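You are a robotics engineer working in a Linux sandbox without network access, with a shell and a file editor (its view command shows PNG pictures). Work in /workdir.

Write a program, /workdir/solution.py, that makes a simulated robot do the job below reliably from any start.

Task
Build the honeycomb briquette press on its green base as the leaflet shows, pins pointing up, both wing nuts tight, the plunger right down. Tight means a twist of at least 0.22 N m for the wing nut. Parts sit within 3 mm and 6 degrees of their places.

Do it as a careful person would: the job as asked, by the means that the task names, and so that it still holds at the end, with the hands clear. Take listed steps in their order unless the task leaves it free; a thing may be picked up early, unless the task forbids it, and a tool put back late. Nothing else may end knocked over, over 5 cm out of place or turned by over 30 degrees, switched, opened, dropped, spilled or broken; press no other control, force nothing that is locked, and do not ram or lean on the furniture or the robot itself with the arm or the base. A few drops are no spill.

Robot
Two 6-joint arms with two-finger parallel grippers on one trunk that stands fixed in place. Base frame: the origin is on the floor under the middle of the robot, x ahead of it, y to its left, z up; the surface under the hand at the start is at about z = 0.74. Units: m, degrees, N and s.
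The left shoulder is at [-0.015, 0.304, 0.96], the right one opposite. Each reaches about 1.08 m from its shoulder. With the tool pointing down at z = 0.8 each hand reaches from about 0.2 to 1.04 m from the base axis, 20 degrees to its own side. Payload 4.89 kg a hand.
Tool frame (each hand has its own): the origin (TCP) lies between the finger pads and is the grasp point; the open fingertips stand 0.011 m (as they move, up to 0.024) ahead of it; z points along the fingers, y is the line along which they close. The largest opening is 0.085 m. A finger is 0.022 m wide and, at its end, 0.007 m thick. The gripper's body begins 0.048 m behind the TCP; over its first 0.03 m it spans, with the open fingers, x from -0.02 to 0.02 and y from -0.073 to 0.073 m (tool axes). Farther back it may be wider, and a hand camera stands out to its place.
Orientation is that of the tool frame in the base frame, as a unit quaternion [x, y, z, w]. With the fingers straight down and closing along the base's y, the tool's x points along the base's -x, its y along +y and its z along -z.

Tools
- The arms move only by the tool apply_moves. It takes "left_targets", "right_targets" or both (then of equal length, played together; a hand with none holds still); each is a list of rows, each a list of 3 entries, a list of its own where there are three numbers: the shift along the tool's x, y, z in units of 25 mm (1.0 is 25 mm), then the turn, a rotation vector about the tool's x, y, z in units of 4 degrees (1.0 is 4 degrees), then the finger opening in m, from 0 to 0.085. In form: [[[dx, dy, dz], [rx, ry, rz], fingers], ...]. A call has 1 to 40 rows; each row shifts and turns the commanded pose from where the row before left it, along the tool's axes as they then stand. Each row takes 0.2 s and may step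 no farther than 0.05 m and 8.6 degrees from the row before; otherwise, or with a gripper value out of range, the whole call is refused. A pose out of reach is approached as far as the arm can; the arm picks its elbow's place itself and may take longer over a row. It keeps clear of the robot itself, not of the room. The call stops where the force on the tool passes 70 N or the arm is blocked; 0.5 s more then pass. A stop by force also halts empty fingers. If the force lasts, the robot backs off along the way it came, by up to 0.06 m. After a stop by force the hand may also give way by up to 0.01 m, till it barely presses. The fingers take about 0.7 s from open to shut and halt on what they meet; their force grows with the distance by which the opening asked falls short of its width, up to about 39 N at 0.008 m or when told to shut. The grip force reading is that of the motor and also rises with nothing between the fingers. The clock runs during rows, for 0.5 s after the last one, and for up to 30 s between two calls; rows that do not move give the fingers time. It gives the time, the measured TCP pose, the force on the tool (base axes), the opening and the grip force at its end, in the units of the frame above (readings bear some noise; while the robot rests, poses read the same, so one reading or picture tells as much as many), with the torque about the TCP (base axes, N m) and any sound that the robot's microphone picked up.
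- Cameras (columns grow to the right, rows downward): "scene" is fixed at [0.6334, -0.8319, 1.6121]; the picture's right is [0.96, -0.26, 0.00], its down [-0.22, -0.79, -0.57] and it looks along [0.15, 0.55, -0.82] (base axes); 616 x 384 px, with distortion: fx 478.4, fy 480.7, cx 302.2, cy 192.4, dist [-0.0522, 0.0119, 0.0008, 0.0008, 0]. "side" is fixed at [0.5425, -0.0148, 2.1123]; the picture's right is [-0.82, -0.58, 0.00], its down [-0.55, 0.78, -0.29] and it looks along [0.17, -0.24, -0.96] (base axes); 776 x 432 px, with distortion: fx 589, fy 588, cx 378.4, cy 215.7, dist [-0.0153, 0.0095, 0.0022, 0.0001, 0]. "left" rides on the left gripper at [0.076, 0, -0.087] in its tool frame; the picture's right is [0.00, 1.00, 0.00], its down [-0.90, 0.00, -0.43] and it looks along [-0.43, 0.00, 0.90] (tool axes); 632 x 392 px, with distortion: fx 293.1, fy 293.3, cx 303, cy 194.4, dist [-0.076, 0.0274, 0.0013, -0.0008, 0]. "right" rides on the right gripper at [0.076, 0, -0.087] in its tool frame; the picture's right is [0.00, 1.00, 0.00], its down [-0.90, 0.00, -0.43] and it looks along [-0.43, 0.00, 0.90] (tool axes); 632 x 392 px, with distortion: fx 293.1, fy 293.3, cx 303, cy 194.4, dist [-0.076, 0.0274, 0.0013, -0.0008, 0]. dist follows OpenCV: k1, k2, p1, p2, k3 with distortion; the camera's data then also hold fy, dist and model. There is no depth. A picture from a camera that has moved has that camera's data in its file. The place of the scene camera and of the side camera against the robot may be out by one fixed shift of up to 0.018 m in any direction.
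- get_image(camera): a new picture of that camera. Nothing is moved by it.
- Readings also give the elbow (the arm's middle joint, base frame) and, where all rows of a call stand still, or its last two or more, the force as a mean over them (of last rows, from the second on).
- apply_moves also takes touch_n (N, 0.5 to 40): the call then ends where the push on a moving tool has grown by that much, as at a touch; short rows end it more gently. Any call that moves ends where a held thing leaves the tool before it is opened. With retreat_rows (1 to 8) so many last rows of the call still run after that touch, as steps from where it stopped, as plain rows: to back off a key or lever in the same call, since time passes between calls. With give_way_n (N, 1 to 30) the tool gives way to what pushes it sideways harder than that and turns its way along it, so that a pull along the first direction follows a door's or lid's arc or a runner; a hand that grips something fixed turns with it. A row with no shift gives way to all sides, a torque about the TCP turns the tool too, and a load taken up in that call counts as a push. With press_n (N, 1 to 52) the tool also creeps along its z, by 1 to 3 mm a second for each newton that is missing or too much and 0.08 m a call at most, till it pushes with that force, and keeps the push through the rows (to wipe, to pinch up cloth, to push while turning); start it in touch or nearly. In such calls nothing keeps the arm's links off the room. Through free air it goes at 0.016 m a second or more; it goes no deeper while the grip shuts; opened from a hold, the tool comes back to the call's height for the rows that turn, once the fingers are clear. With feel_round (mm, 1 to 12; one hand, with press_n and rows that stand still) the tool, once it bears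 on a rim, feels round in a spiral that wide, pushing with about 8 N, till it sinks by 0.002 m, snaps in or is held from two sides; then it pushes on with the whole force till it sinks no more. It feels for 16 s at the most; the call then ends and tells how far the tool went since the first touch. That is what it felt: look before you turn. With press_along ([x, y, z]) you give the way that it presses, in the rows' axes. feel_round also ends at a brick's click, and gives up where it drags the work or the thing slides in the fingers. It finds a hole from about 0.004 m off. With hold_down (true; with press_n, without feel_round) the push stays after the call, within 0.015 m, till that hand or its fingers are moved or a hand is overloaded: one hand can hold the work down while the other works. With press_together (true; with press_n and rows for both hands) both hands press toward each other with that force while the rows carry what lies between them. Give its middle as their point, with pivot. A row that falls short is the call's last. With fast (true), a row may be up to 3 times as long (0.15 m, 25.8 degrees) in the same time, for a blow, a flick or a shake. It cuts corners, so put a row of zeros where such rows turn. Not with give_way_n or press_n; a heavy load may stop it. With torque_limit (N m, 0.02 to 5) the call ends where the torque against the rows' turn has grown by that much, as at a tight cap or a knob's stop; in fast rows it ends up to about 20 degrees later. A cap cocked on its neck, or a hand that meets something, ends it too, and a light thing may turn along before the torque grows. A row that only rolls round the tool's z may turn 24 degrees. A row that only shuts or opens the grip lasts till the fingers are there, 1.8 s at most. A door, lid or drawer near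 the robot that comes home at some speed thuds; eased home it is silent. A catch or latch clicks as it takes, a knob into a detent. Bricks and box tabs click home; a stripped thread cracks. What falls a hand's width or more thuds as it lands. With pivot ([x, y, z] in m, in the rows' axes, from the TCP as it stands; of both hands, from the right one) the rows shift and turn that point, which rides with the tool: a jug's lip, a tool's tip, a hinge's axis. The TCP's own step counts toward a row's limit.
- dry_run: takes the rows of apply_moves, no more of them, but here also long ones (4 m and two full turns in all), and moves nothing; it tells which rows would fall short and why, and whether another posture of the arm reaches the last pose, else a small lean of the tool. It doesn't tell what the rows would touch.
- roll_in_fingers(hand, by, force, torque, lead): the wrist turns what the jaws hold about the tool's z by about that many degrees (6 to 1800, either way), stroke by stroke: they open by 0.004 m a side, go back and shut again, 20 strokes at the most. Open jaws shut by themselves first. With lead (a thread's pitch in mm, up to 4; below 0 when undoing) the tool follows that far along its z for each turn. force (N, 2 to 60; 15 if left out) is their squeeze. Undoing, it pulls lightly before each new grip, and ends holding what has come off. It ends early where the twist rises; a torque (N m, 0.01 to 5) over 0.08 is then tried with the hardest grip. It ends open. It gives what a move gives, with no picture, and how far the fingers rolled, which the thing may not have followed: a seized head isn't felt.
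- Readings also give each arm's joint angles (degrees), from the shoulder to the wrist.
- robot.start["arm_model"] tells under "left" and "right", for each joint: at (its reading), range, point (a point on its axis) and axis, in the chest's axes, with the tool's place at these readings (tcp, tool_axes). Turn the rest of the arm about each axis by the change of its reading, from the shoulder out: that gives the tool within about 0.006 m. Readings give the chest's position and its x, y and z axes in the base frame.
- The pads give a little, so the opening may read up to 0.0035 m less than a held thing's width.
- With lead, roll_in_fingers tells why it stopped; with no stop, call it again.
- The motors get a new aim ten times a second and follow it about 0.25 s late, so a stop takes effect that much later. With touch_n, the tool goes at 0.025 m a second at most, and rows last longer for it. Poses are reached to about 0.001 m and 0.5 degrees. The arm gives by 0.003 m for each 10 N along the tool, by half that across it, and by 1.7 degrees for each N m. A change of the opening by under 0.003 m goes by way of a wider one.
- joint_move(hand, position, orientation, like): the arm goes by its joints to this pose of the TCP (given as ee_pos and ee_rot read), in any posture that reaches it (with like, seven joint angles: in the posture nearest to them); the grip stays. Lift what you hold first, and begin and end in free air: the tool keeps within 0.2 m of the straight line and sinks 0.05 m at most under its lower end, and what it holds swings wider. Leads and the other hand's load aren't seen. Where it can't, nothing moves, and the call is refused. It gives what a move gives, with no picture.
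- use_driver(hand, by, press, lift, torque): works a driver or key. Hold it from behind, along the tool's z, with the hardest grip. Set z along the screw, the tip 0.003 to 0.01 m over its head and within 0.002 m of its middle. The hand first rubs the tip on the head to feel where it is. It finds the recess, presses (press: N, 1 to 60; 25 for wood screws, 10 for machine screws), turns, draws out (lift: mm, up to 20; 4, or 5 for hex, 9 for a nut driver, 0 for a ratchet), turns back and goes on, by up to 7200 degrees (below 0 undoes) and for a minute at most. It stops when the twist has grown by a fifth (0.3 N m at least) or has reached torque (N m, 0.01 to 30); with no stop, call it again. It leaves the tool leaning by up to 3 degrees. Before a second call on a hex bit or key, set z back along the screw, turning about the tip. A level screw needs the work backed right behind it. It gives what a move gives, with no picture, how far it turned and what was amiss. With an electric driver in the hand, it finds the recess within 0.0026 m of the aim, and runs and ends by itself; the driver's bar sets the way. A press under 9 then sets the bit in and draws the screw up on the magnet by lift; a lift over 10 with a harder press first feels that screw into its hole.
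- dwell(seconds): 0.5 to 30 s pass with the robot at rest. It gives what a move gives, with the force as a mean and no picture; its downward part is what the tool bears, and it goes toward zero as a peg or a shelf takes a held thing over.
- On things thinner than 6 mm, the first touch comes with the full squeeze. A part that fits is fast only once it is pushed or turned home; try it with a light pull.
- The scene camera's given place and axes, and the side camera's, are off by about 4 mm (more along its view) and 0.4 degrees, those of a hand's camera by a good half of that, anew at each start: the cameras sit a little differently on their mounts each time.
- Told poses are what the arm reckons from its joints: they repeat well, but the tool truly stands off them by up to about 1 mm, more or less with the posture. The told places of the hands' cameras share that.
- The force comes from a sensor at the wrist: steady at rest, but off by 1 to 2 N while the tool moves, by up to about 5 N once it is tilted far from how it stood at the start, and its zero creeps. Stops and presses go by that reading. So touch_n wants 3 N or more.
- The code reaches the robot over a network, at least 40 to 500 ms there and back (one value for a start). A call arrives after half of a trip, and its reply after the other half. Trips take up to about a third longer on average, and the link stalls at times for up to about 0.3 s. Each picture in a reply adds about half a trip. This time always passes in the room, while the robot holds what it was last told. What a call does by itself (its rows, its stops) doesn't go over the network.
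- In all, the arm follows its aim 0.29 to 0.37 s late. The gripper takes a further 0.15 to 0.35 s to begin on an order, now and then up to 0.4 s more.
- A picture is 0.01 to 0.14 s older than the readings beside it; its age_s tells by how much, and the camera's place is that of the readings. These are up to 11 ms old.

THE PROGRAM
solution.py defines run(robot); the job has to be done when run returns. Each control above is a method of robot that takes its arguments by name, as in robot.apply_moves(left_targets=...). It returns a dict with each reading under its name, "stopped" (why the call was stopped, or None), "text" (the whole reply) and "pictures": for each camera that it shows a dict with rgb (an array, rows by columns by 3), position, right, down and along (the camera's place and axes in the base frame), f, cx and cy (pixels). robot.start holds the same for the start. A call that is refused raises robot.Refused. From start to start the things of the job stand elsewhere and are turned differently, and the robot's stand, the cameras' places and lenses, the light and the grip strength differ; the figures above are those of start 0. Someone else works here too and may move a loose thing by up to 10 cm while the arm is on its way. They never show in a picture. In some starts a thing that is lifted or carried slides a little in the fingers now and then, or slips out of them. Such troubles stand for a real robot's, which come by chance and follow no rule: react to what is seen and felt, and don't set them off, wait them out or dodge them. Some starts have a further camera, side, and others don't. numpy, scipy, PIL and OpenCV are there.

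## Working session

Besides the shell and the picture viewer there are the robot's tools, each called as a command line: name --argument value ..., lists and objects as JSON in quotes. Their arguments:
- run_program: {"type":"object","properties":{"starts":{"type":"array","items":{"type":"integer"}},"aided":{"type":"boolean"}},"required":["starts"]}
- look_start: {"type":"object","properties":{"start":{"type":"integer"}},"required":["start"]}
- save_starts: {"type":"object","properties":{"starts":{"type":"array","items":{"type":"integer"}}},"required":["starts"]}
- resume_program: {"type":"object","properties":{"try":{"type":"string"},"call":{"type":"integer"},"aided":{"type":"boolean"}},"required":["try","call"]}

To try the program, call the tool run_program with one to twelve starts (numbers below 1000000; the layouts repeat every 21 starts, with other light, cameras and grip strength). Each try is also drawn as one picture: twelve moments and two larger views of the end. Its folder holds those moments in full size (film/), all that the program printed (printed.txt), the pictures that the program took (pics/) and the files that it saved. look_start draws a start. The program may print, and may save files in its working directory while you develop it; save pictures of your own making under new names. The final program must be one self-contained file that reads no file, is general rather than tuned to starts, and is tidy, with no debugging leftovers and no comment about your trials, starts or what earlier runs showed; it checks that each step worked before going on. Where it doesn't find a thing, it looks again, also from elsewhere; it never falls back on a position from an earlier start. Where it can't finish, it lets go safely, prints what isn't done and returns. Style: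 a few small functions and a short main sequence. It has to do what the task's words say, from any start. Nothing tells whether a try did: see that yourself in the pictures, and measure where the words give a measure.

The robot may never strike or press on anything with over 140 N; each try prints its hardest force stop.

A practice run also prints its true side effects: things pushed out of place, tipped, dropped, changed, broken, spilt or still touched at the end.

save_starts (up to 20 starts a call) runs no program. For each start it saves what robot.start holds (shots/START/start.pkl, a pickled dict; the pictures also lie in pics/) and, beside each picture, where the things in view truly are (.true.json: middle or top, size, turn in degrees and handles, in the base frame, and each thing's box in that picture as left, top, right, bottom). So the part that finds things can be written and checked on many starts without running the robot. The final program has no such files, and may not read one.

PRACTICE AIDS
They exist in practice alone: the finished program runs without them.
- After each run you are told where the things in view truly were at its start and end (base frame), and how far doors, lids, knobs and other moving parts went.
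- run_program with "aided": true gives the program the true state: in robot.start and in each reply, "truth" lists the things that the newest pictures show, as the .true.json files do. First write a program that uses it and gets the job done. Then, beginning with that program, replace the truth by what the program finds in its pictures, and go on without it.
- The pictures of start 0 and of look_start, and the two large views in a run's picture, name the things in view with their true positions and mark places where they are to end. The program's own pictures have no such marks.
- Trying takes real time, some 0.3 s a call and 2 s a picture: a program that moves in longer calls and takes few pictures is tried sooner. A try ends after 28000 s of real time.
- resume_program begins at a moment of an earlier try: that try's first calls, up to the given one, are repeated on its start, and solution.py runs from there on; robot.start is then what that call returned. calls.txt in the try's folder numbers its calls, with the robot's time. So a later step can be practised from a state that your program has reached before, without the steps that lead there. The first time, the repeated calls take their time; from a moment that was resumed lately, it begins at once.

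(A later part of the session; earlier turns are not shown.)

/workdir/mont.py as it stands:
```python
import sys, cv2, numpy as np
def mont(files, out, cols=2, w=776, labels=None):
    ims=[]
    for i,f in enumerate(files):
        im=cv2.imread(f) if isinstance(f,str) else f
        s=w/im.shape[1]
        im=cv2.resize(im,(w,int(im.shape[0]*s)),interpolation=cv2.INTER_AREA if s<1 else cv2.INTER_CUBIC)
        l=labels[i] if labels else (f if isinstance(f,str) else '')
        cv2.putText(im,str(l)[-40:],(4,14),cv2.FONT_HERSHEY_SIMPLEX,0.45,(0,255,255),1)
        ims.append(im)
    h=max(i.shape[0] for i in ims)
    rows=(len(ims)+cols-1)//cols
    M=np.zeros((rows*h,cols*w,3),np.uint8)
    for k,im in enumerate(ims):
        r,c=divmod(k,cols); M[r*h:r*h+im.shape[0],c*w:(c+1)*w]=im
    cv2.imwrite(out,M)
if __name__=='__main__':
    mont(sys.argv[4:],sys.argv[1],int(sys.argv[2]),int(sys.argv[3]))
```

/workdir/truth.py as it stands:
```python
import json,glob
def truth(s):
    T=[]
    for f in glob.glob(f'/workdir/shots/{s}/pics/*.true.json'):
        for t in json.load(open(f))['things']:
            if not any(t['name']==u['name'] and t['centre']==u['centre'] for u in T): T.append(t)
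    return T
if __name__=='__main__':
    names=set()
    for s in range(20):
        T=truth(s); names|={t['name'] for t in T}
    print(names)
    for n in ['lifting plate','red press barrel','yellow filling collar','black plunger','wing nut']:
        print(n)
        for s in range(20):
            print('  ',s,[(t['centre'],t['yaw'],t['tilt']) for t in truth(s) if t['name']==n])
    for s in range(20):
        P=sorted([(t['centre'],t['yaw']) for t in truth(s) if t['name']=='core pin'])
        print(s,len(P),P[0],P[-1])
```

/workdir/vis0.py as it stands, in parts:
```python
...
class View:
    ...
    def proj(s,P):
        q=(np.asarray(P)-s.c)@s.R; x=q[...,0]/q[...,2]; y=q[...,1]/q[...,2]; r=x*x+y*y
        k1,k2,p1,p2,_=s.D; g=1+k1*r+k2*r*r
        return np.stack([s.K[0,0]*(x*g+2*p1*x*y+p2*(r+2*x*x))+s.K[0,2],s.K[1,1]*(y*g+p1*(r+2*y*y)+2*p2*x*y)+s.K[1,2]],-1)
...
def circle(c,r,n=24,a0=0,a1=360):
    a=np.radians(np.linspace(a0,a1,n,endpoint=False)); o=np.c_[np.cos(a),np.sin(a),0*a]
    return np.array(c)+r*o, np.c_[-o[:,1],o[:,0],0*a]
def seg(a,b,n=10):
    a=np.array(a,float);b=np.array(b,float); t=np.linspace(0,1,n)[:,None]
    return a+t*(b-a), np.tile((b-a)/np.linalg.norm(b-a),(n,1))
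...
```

View /workdir/v/a.png

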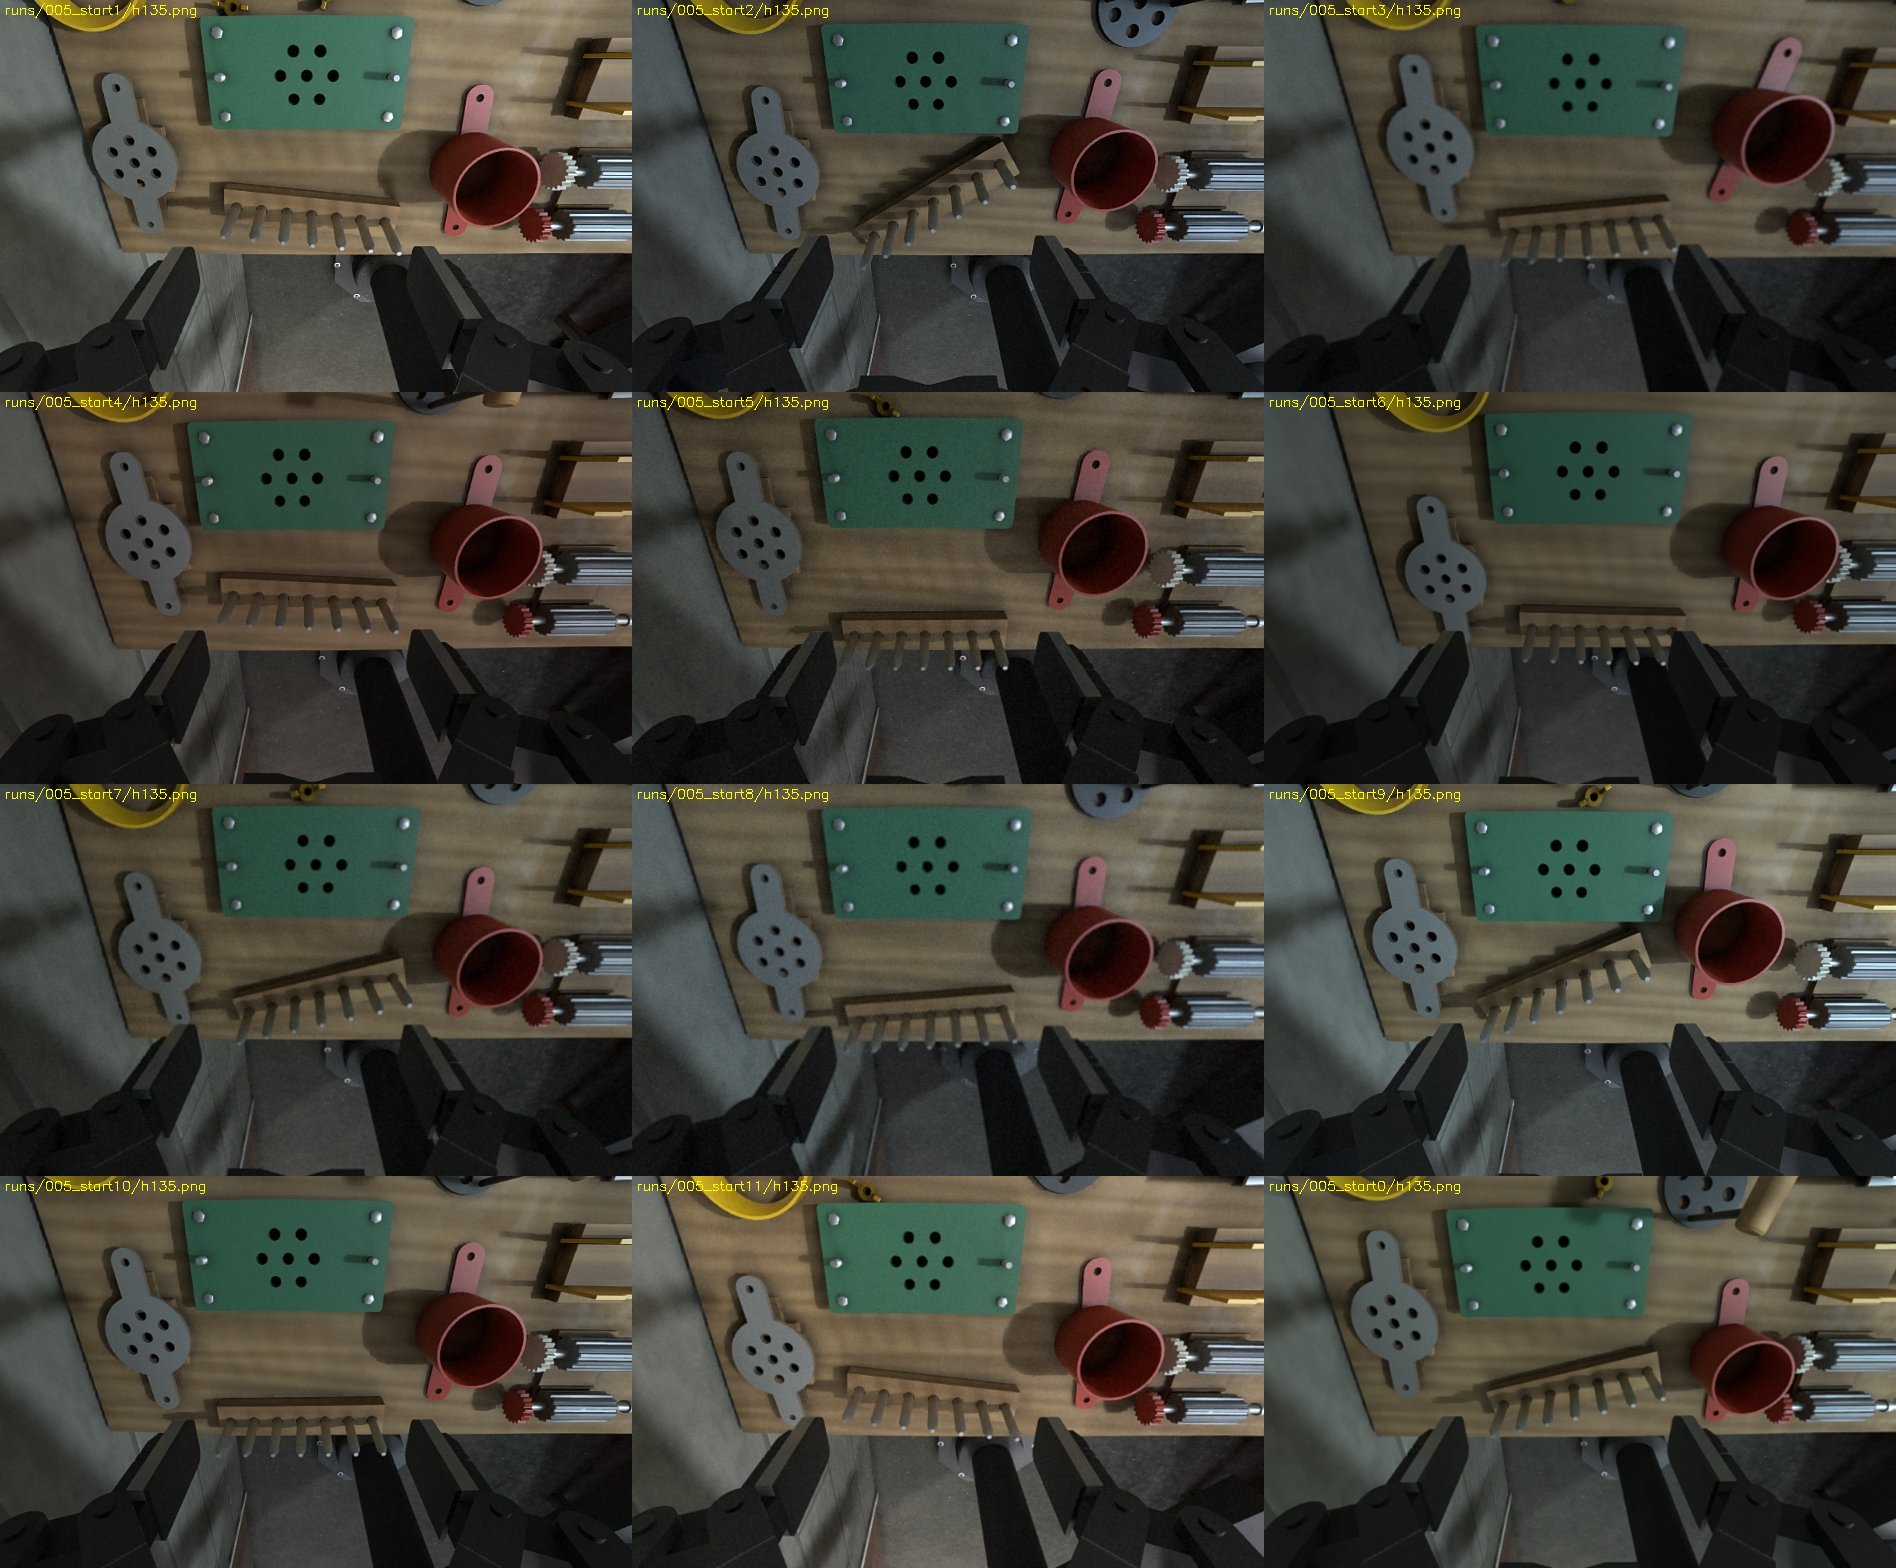

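View /workdir/v/b.png

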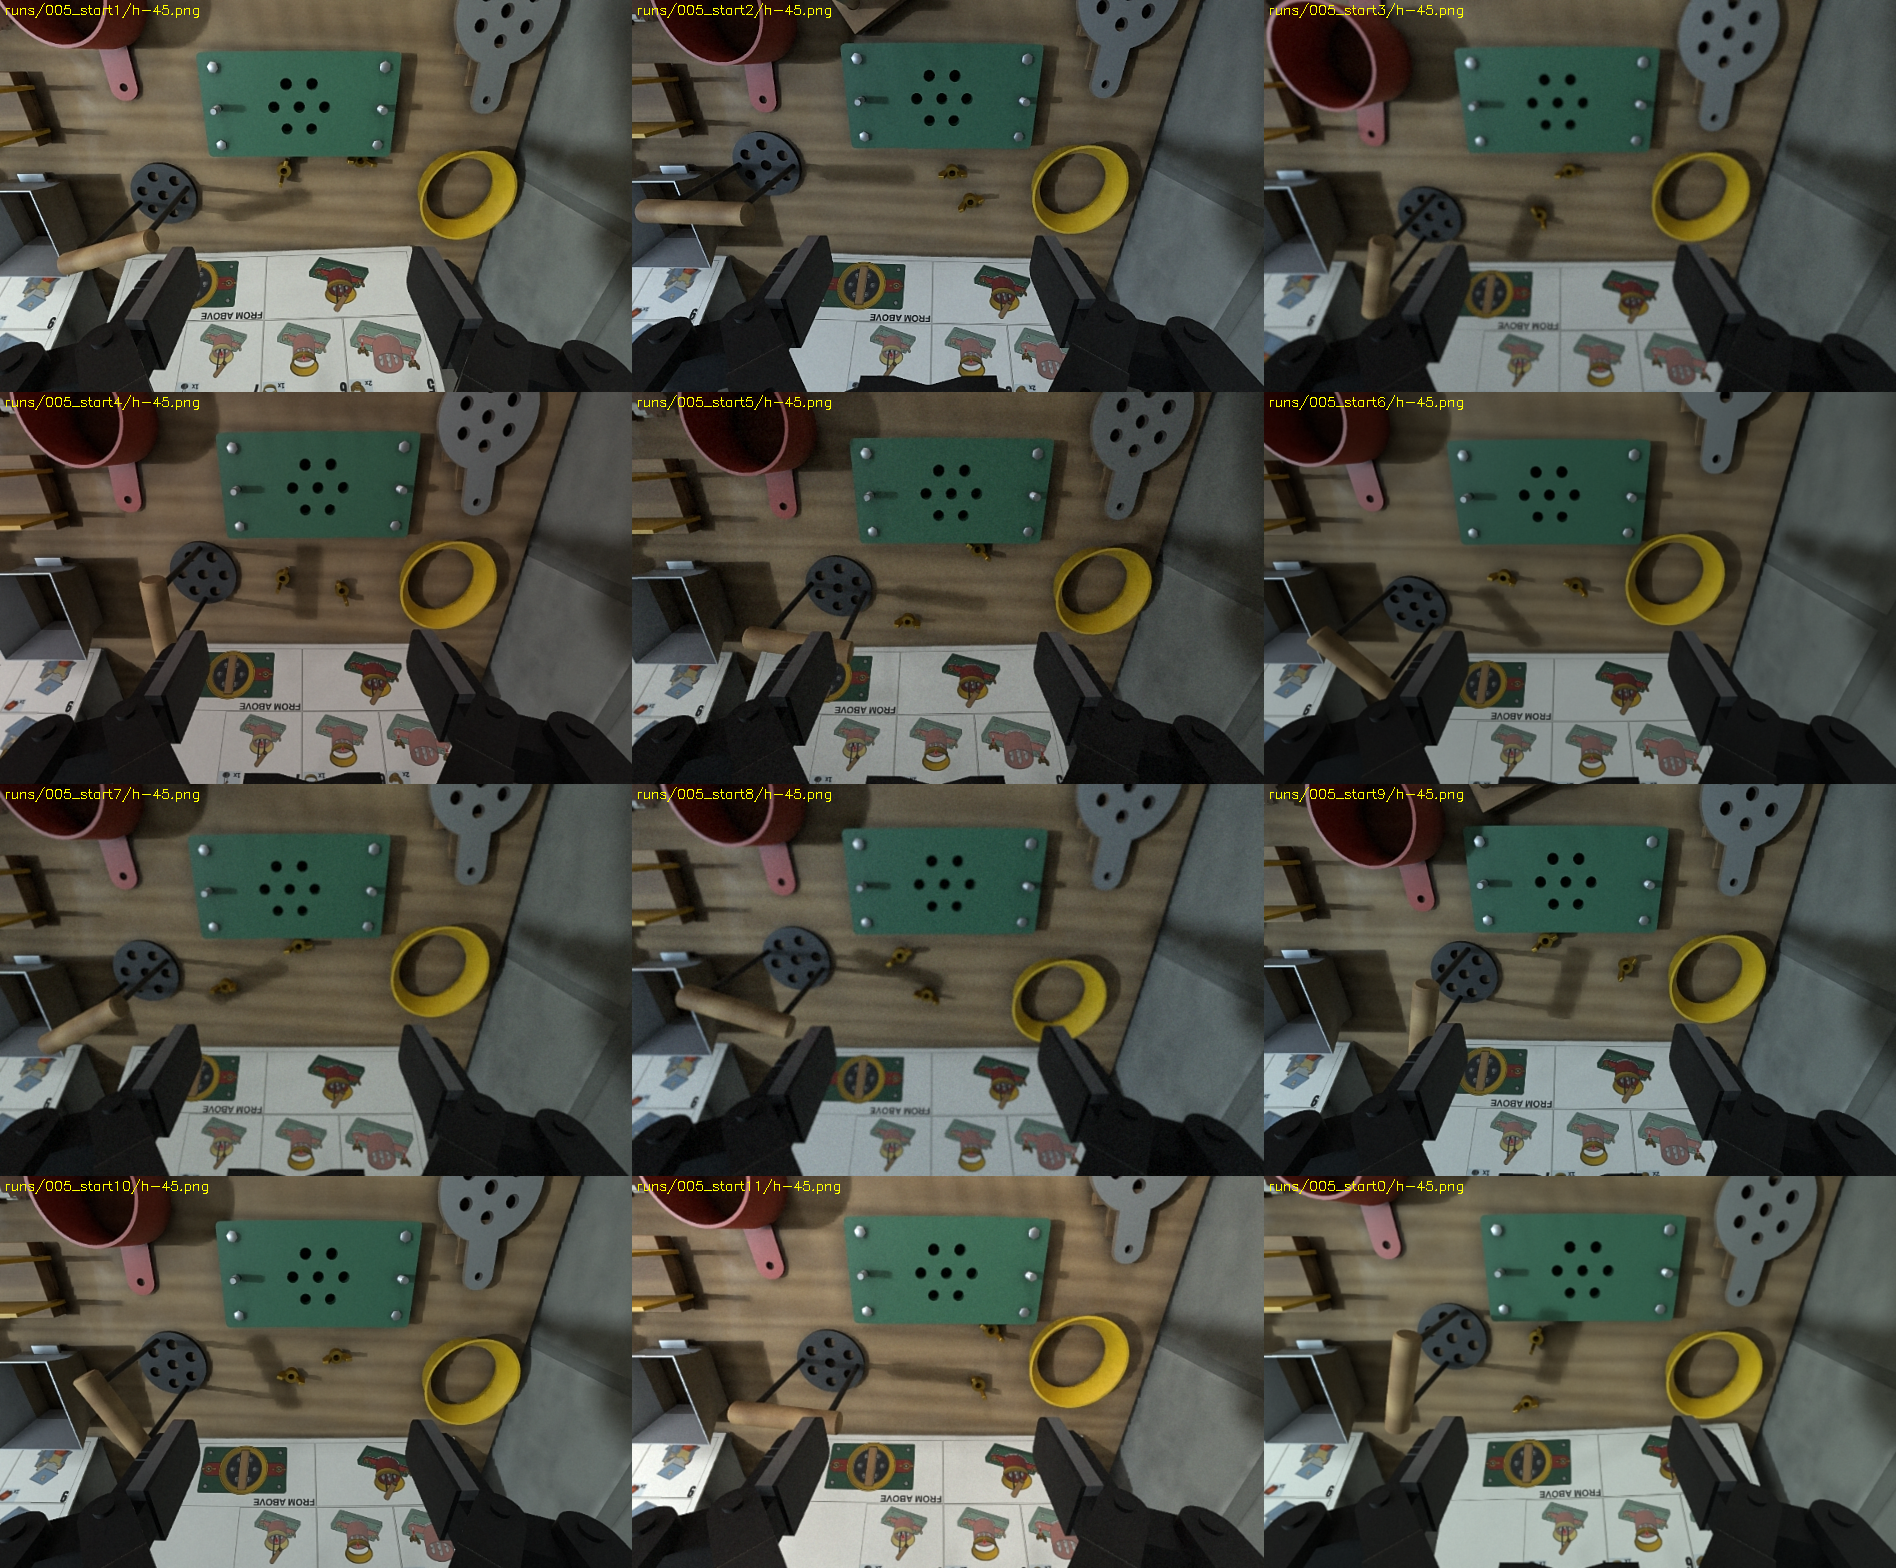

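```bash
cd /workdir && cat > m5.py <<'E'
from vis0 import *
from truth import truth
def samp(v,P):
    uv=v.proj(P); ok=(uv[:,0]>2)&(uv[:,0]<629)&(uv[:,1]>2)&(uv[:,1]<235)
    if ok.sum()<2: return np.full(3,np.nan)
    im=cv2.GaussianBlur(v.rgb.astype(np.float32),(0,0),1)
    l=np.log(np.stack([map_coordinates(im[...,c],[uv[ok,1],uv[ok,0]],order=1) for c in range(3)],-1)+4)
    return np.median(np.c_[l[:,0]-l[:,1],l[:,1]-l[:,2],l.mean(1)],0)
out={}
for s in range(12):
    T=truth(s); g=lambda n:[t for t in T if t['name']==n]
    for vn in ('h135','h-45','l135','l45','l-135'):
        v=View(f'runs/005_start{s}/{vn}.pkl')
        def add(n,P): out.setdefault(n,[]).append(samp(v,P))
        c=g('lifting plate')[0]['centre']; add('plate',circle([c[0],c[1],0.76],0.043)[0])
        c=g('black plunger')[0]['centre']; add('plunger',circle([c[0],c[1],0.746],0.014)[0]); add('handle',circle([c[0],c[1],0.875],0.003)[0]); add('wood',circle([c[0],c[1],0.74],0.07)[0])
        c=g('red press barrel')[0]['centre']; add('barrel',circle([c[0],c[1],0.80],0.044)[0]); add('rim',circle([c[0],c[1],0.81],0.0465)[0])
        c=g('yellow filling collar')[0]['centre']; add('collar',circle([c[0],c[1],0.766],0.055)[0])
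        for t in g('wing nut'): c=t['centre']; add('nut',circle([c[0],c[1],0.751],0.006)[0])
        for t in g('core pin'): c=t['centre']; add('pin',seg([c[0],c[1],0.775],[c[0],c[1],0.82])[0])
        c=v.tp[:2] if vn[0]=='l' else None
        if c is not None: add('base',circle([c[0],c[1],0.762],0.04)[0])
for n,a in out.items():
    a=np.array(a); a=a[~np.isnan(a[:,0])]; print(n,len(a),*[np.percentile(a[:,k],[3,50,97]).round(2) for k in range(3)])
E
python3 m5.py; python3 mont.py v/a.png 3 632 runs/003_start0/{n1,n2,n3,c1,c2,c3,pin1,pin2,pin3,pl1,pl2,p1}.png
```

```text
plate 36 [-0.13 -0.09 -0.  ] [-0.05 -0.01  0.01] [4.32 4.5  4.78]
plunger 25 [-0.17 -0.13 -0.04] [-0.12 -0.06  0.01] [3.51 4.19 4.64]
handle 4 [0.1  0.12 0.22] [0.18 0.28 0.33] [4.51 4.54 4.73]
wood 48 [0.04 0.09 0.18] [0.15 0.22 0.26] [4.33 4.58 4.8 ]
barrel 35 [0.83 0.94 1.12] [0.1  0.26 0.38] [3.06 3.42 3.76]
rim 35 [0.22 0.45 0.81] [-0.04  0.02  0.16] [3.63 4.42 4.74]
collar 39 [0.1  0.15 0.24] [1.14 1.38 1.69] [3.86 4.27 4.56]
nut 91 [0.12 0.18 0.26] [0.82 0.98 1.14] [3.49 3.84 4.34]
pin 193 [-0.08  0.08  0.19] [0.1  0.22 0.33] [3.81 4.04 4.41]
base 36 [-0.62 -0.53 -0.4 ] [0.11 0.17 0.22] [4.07 4.24 4.48]
```

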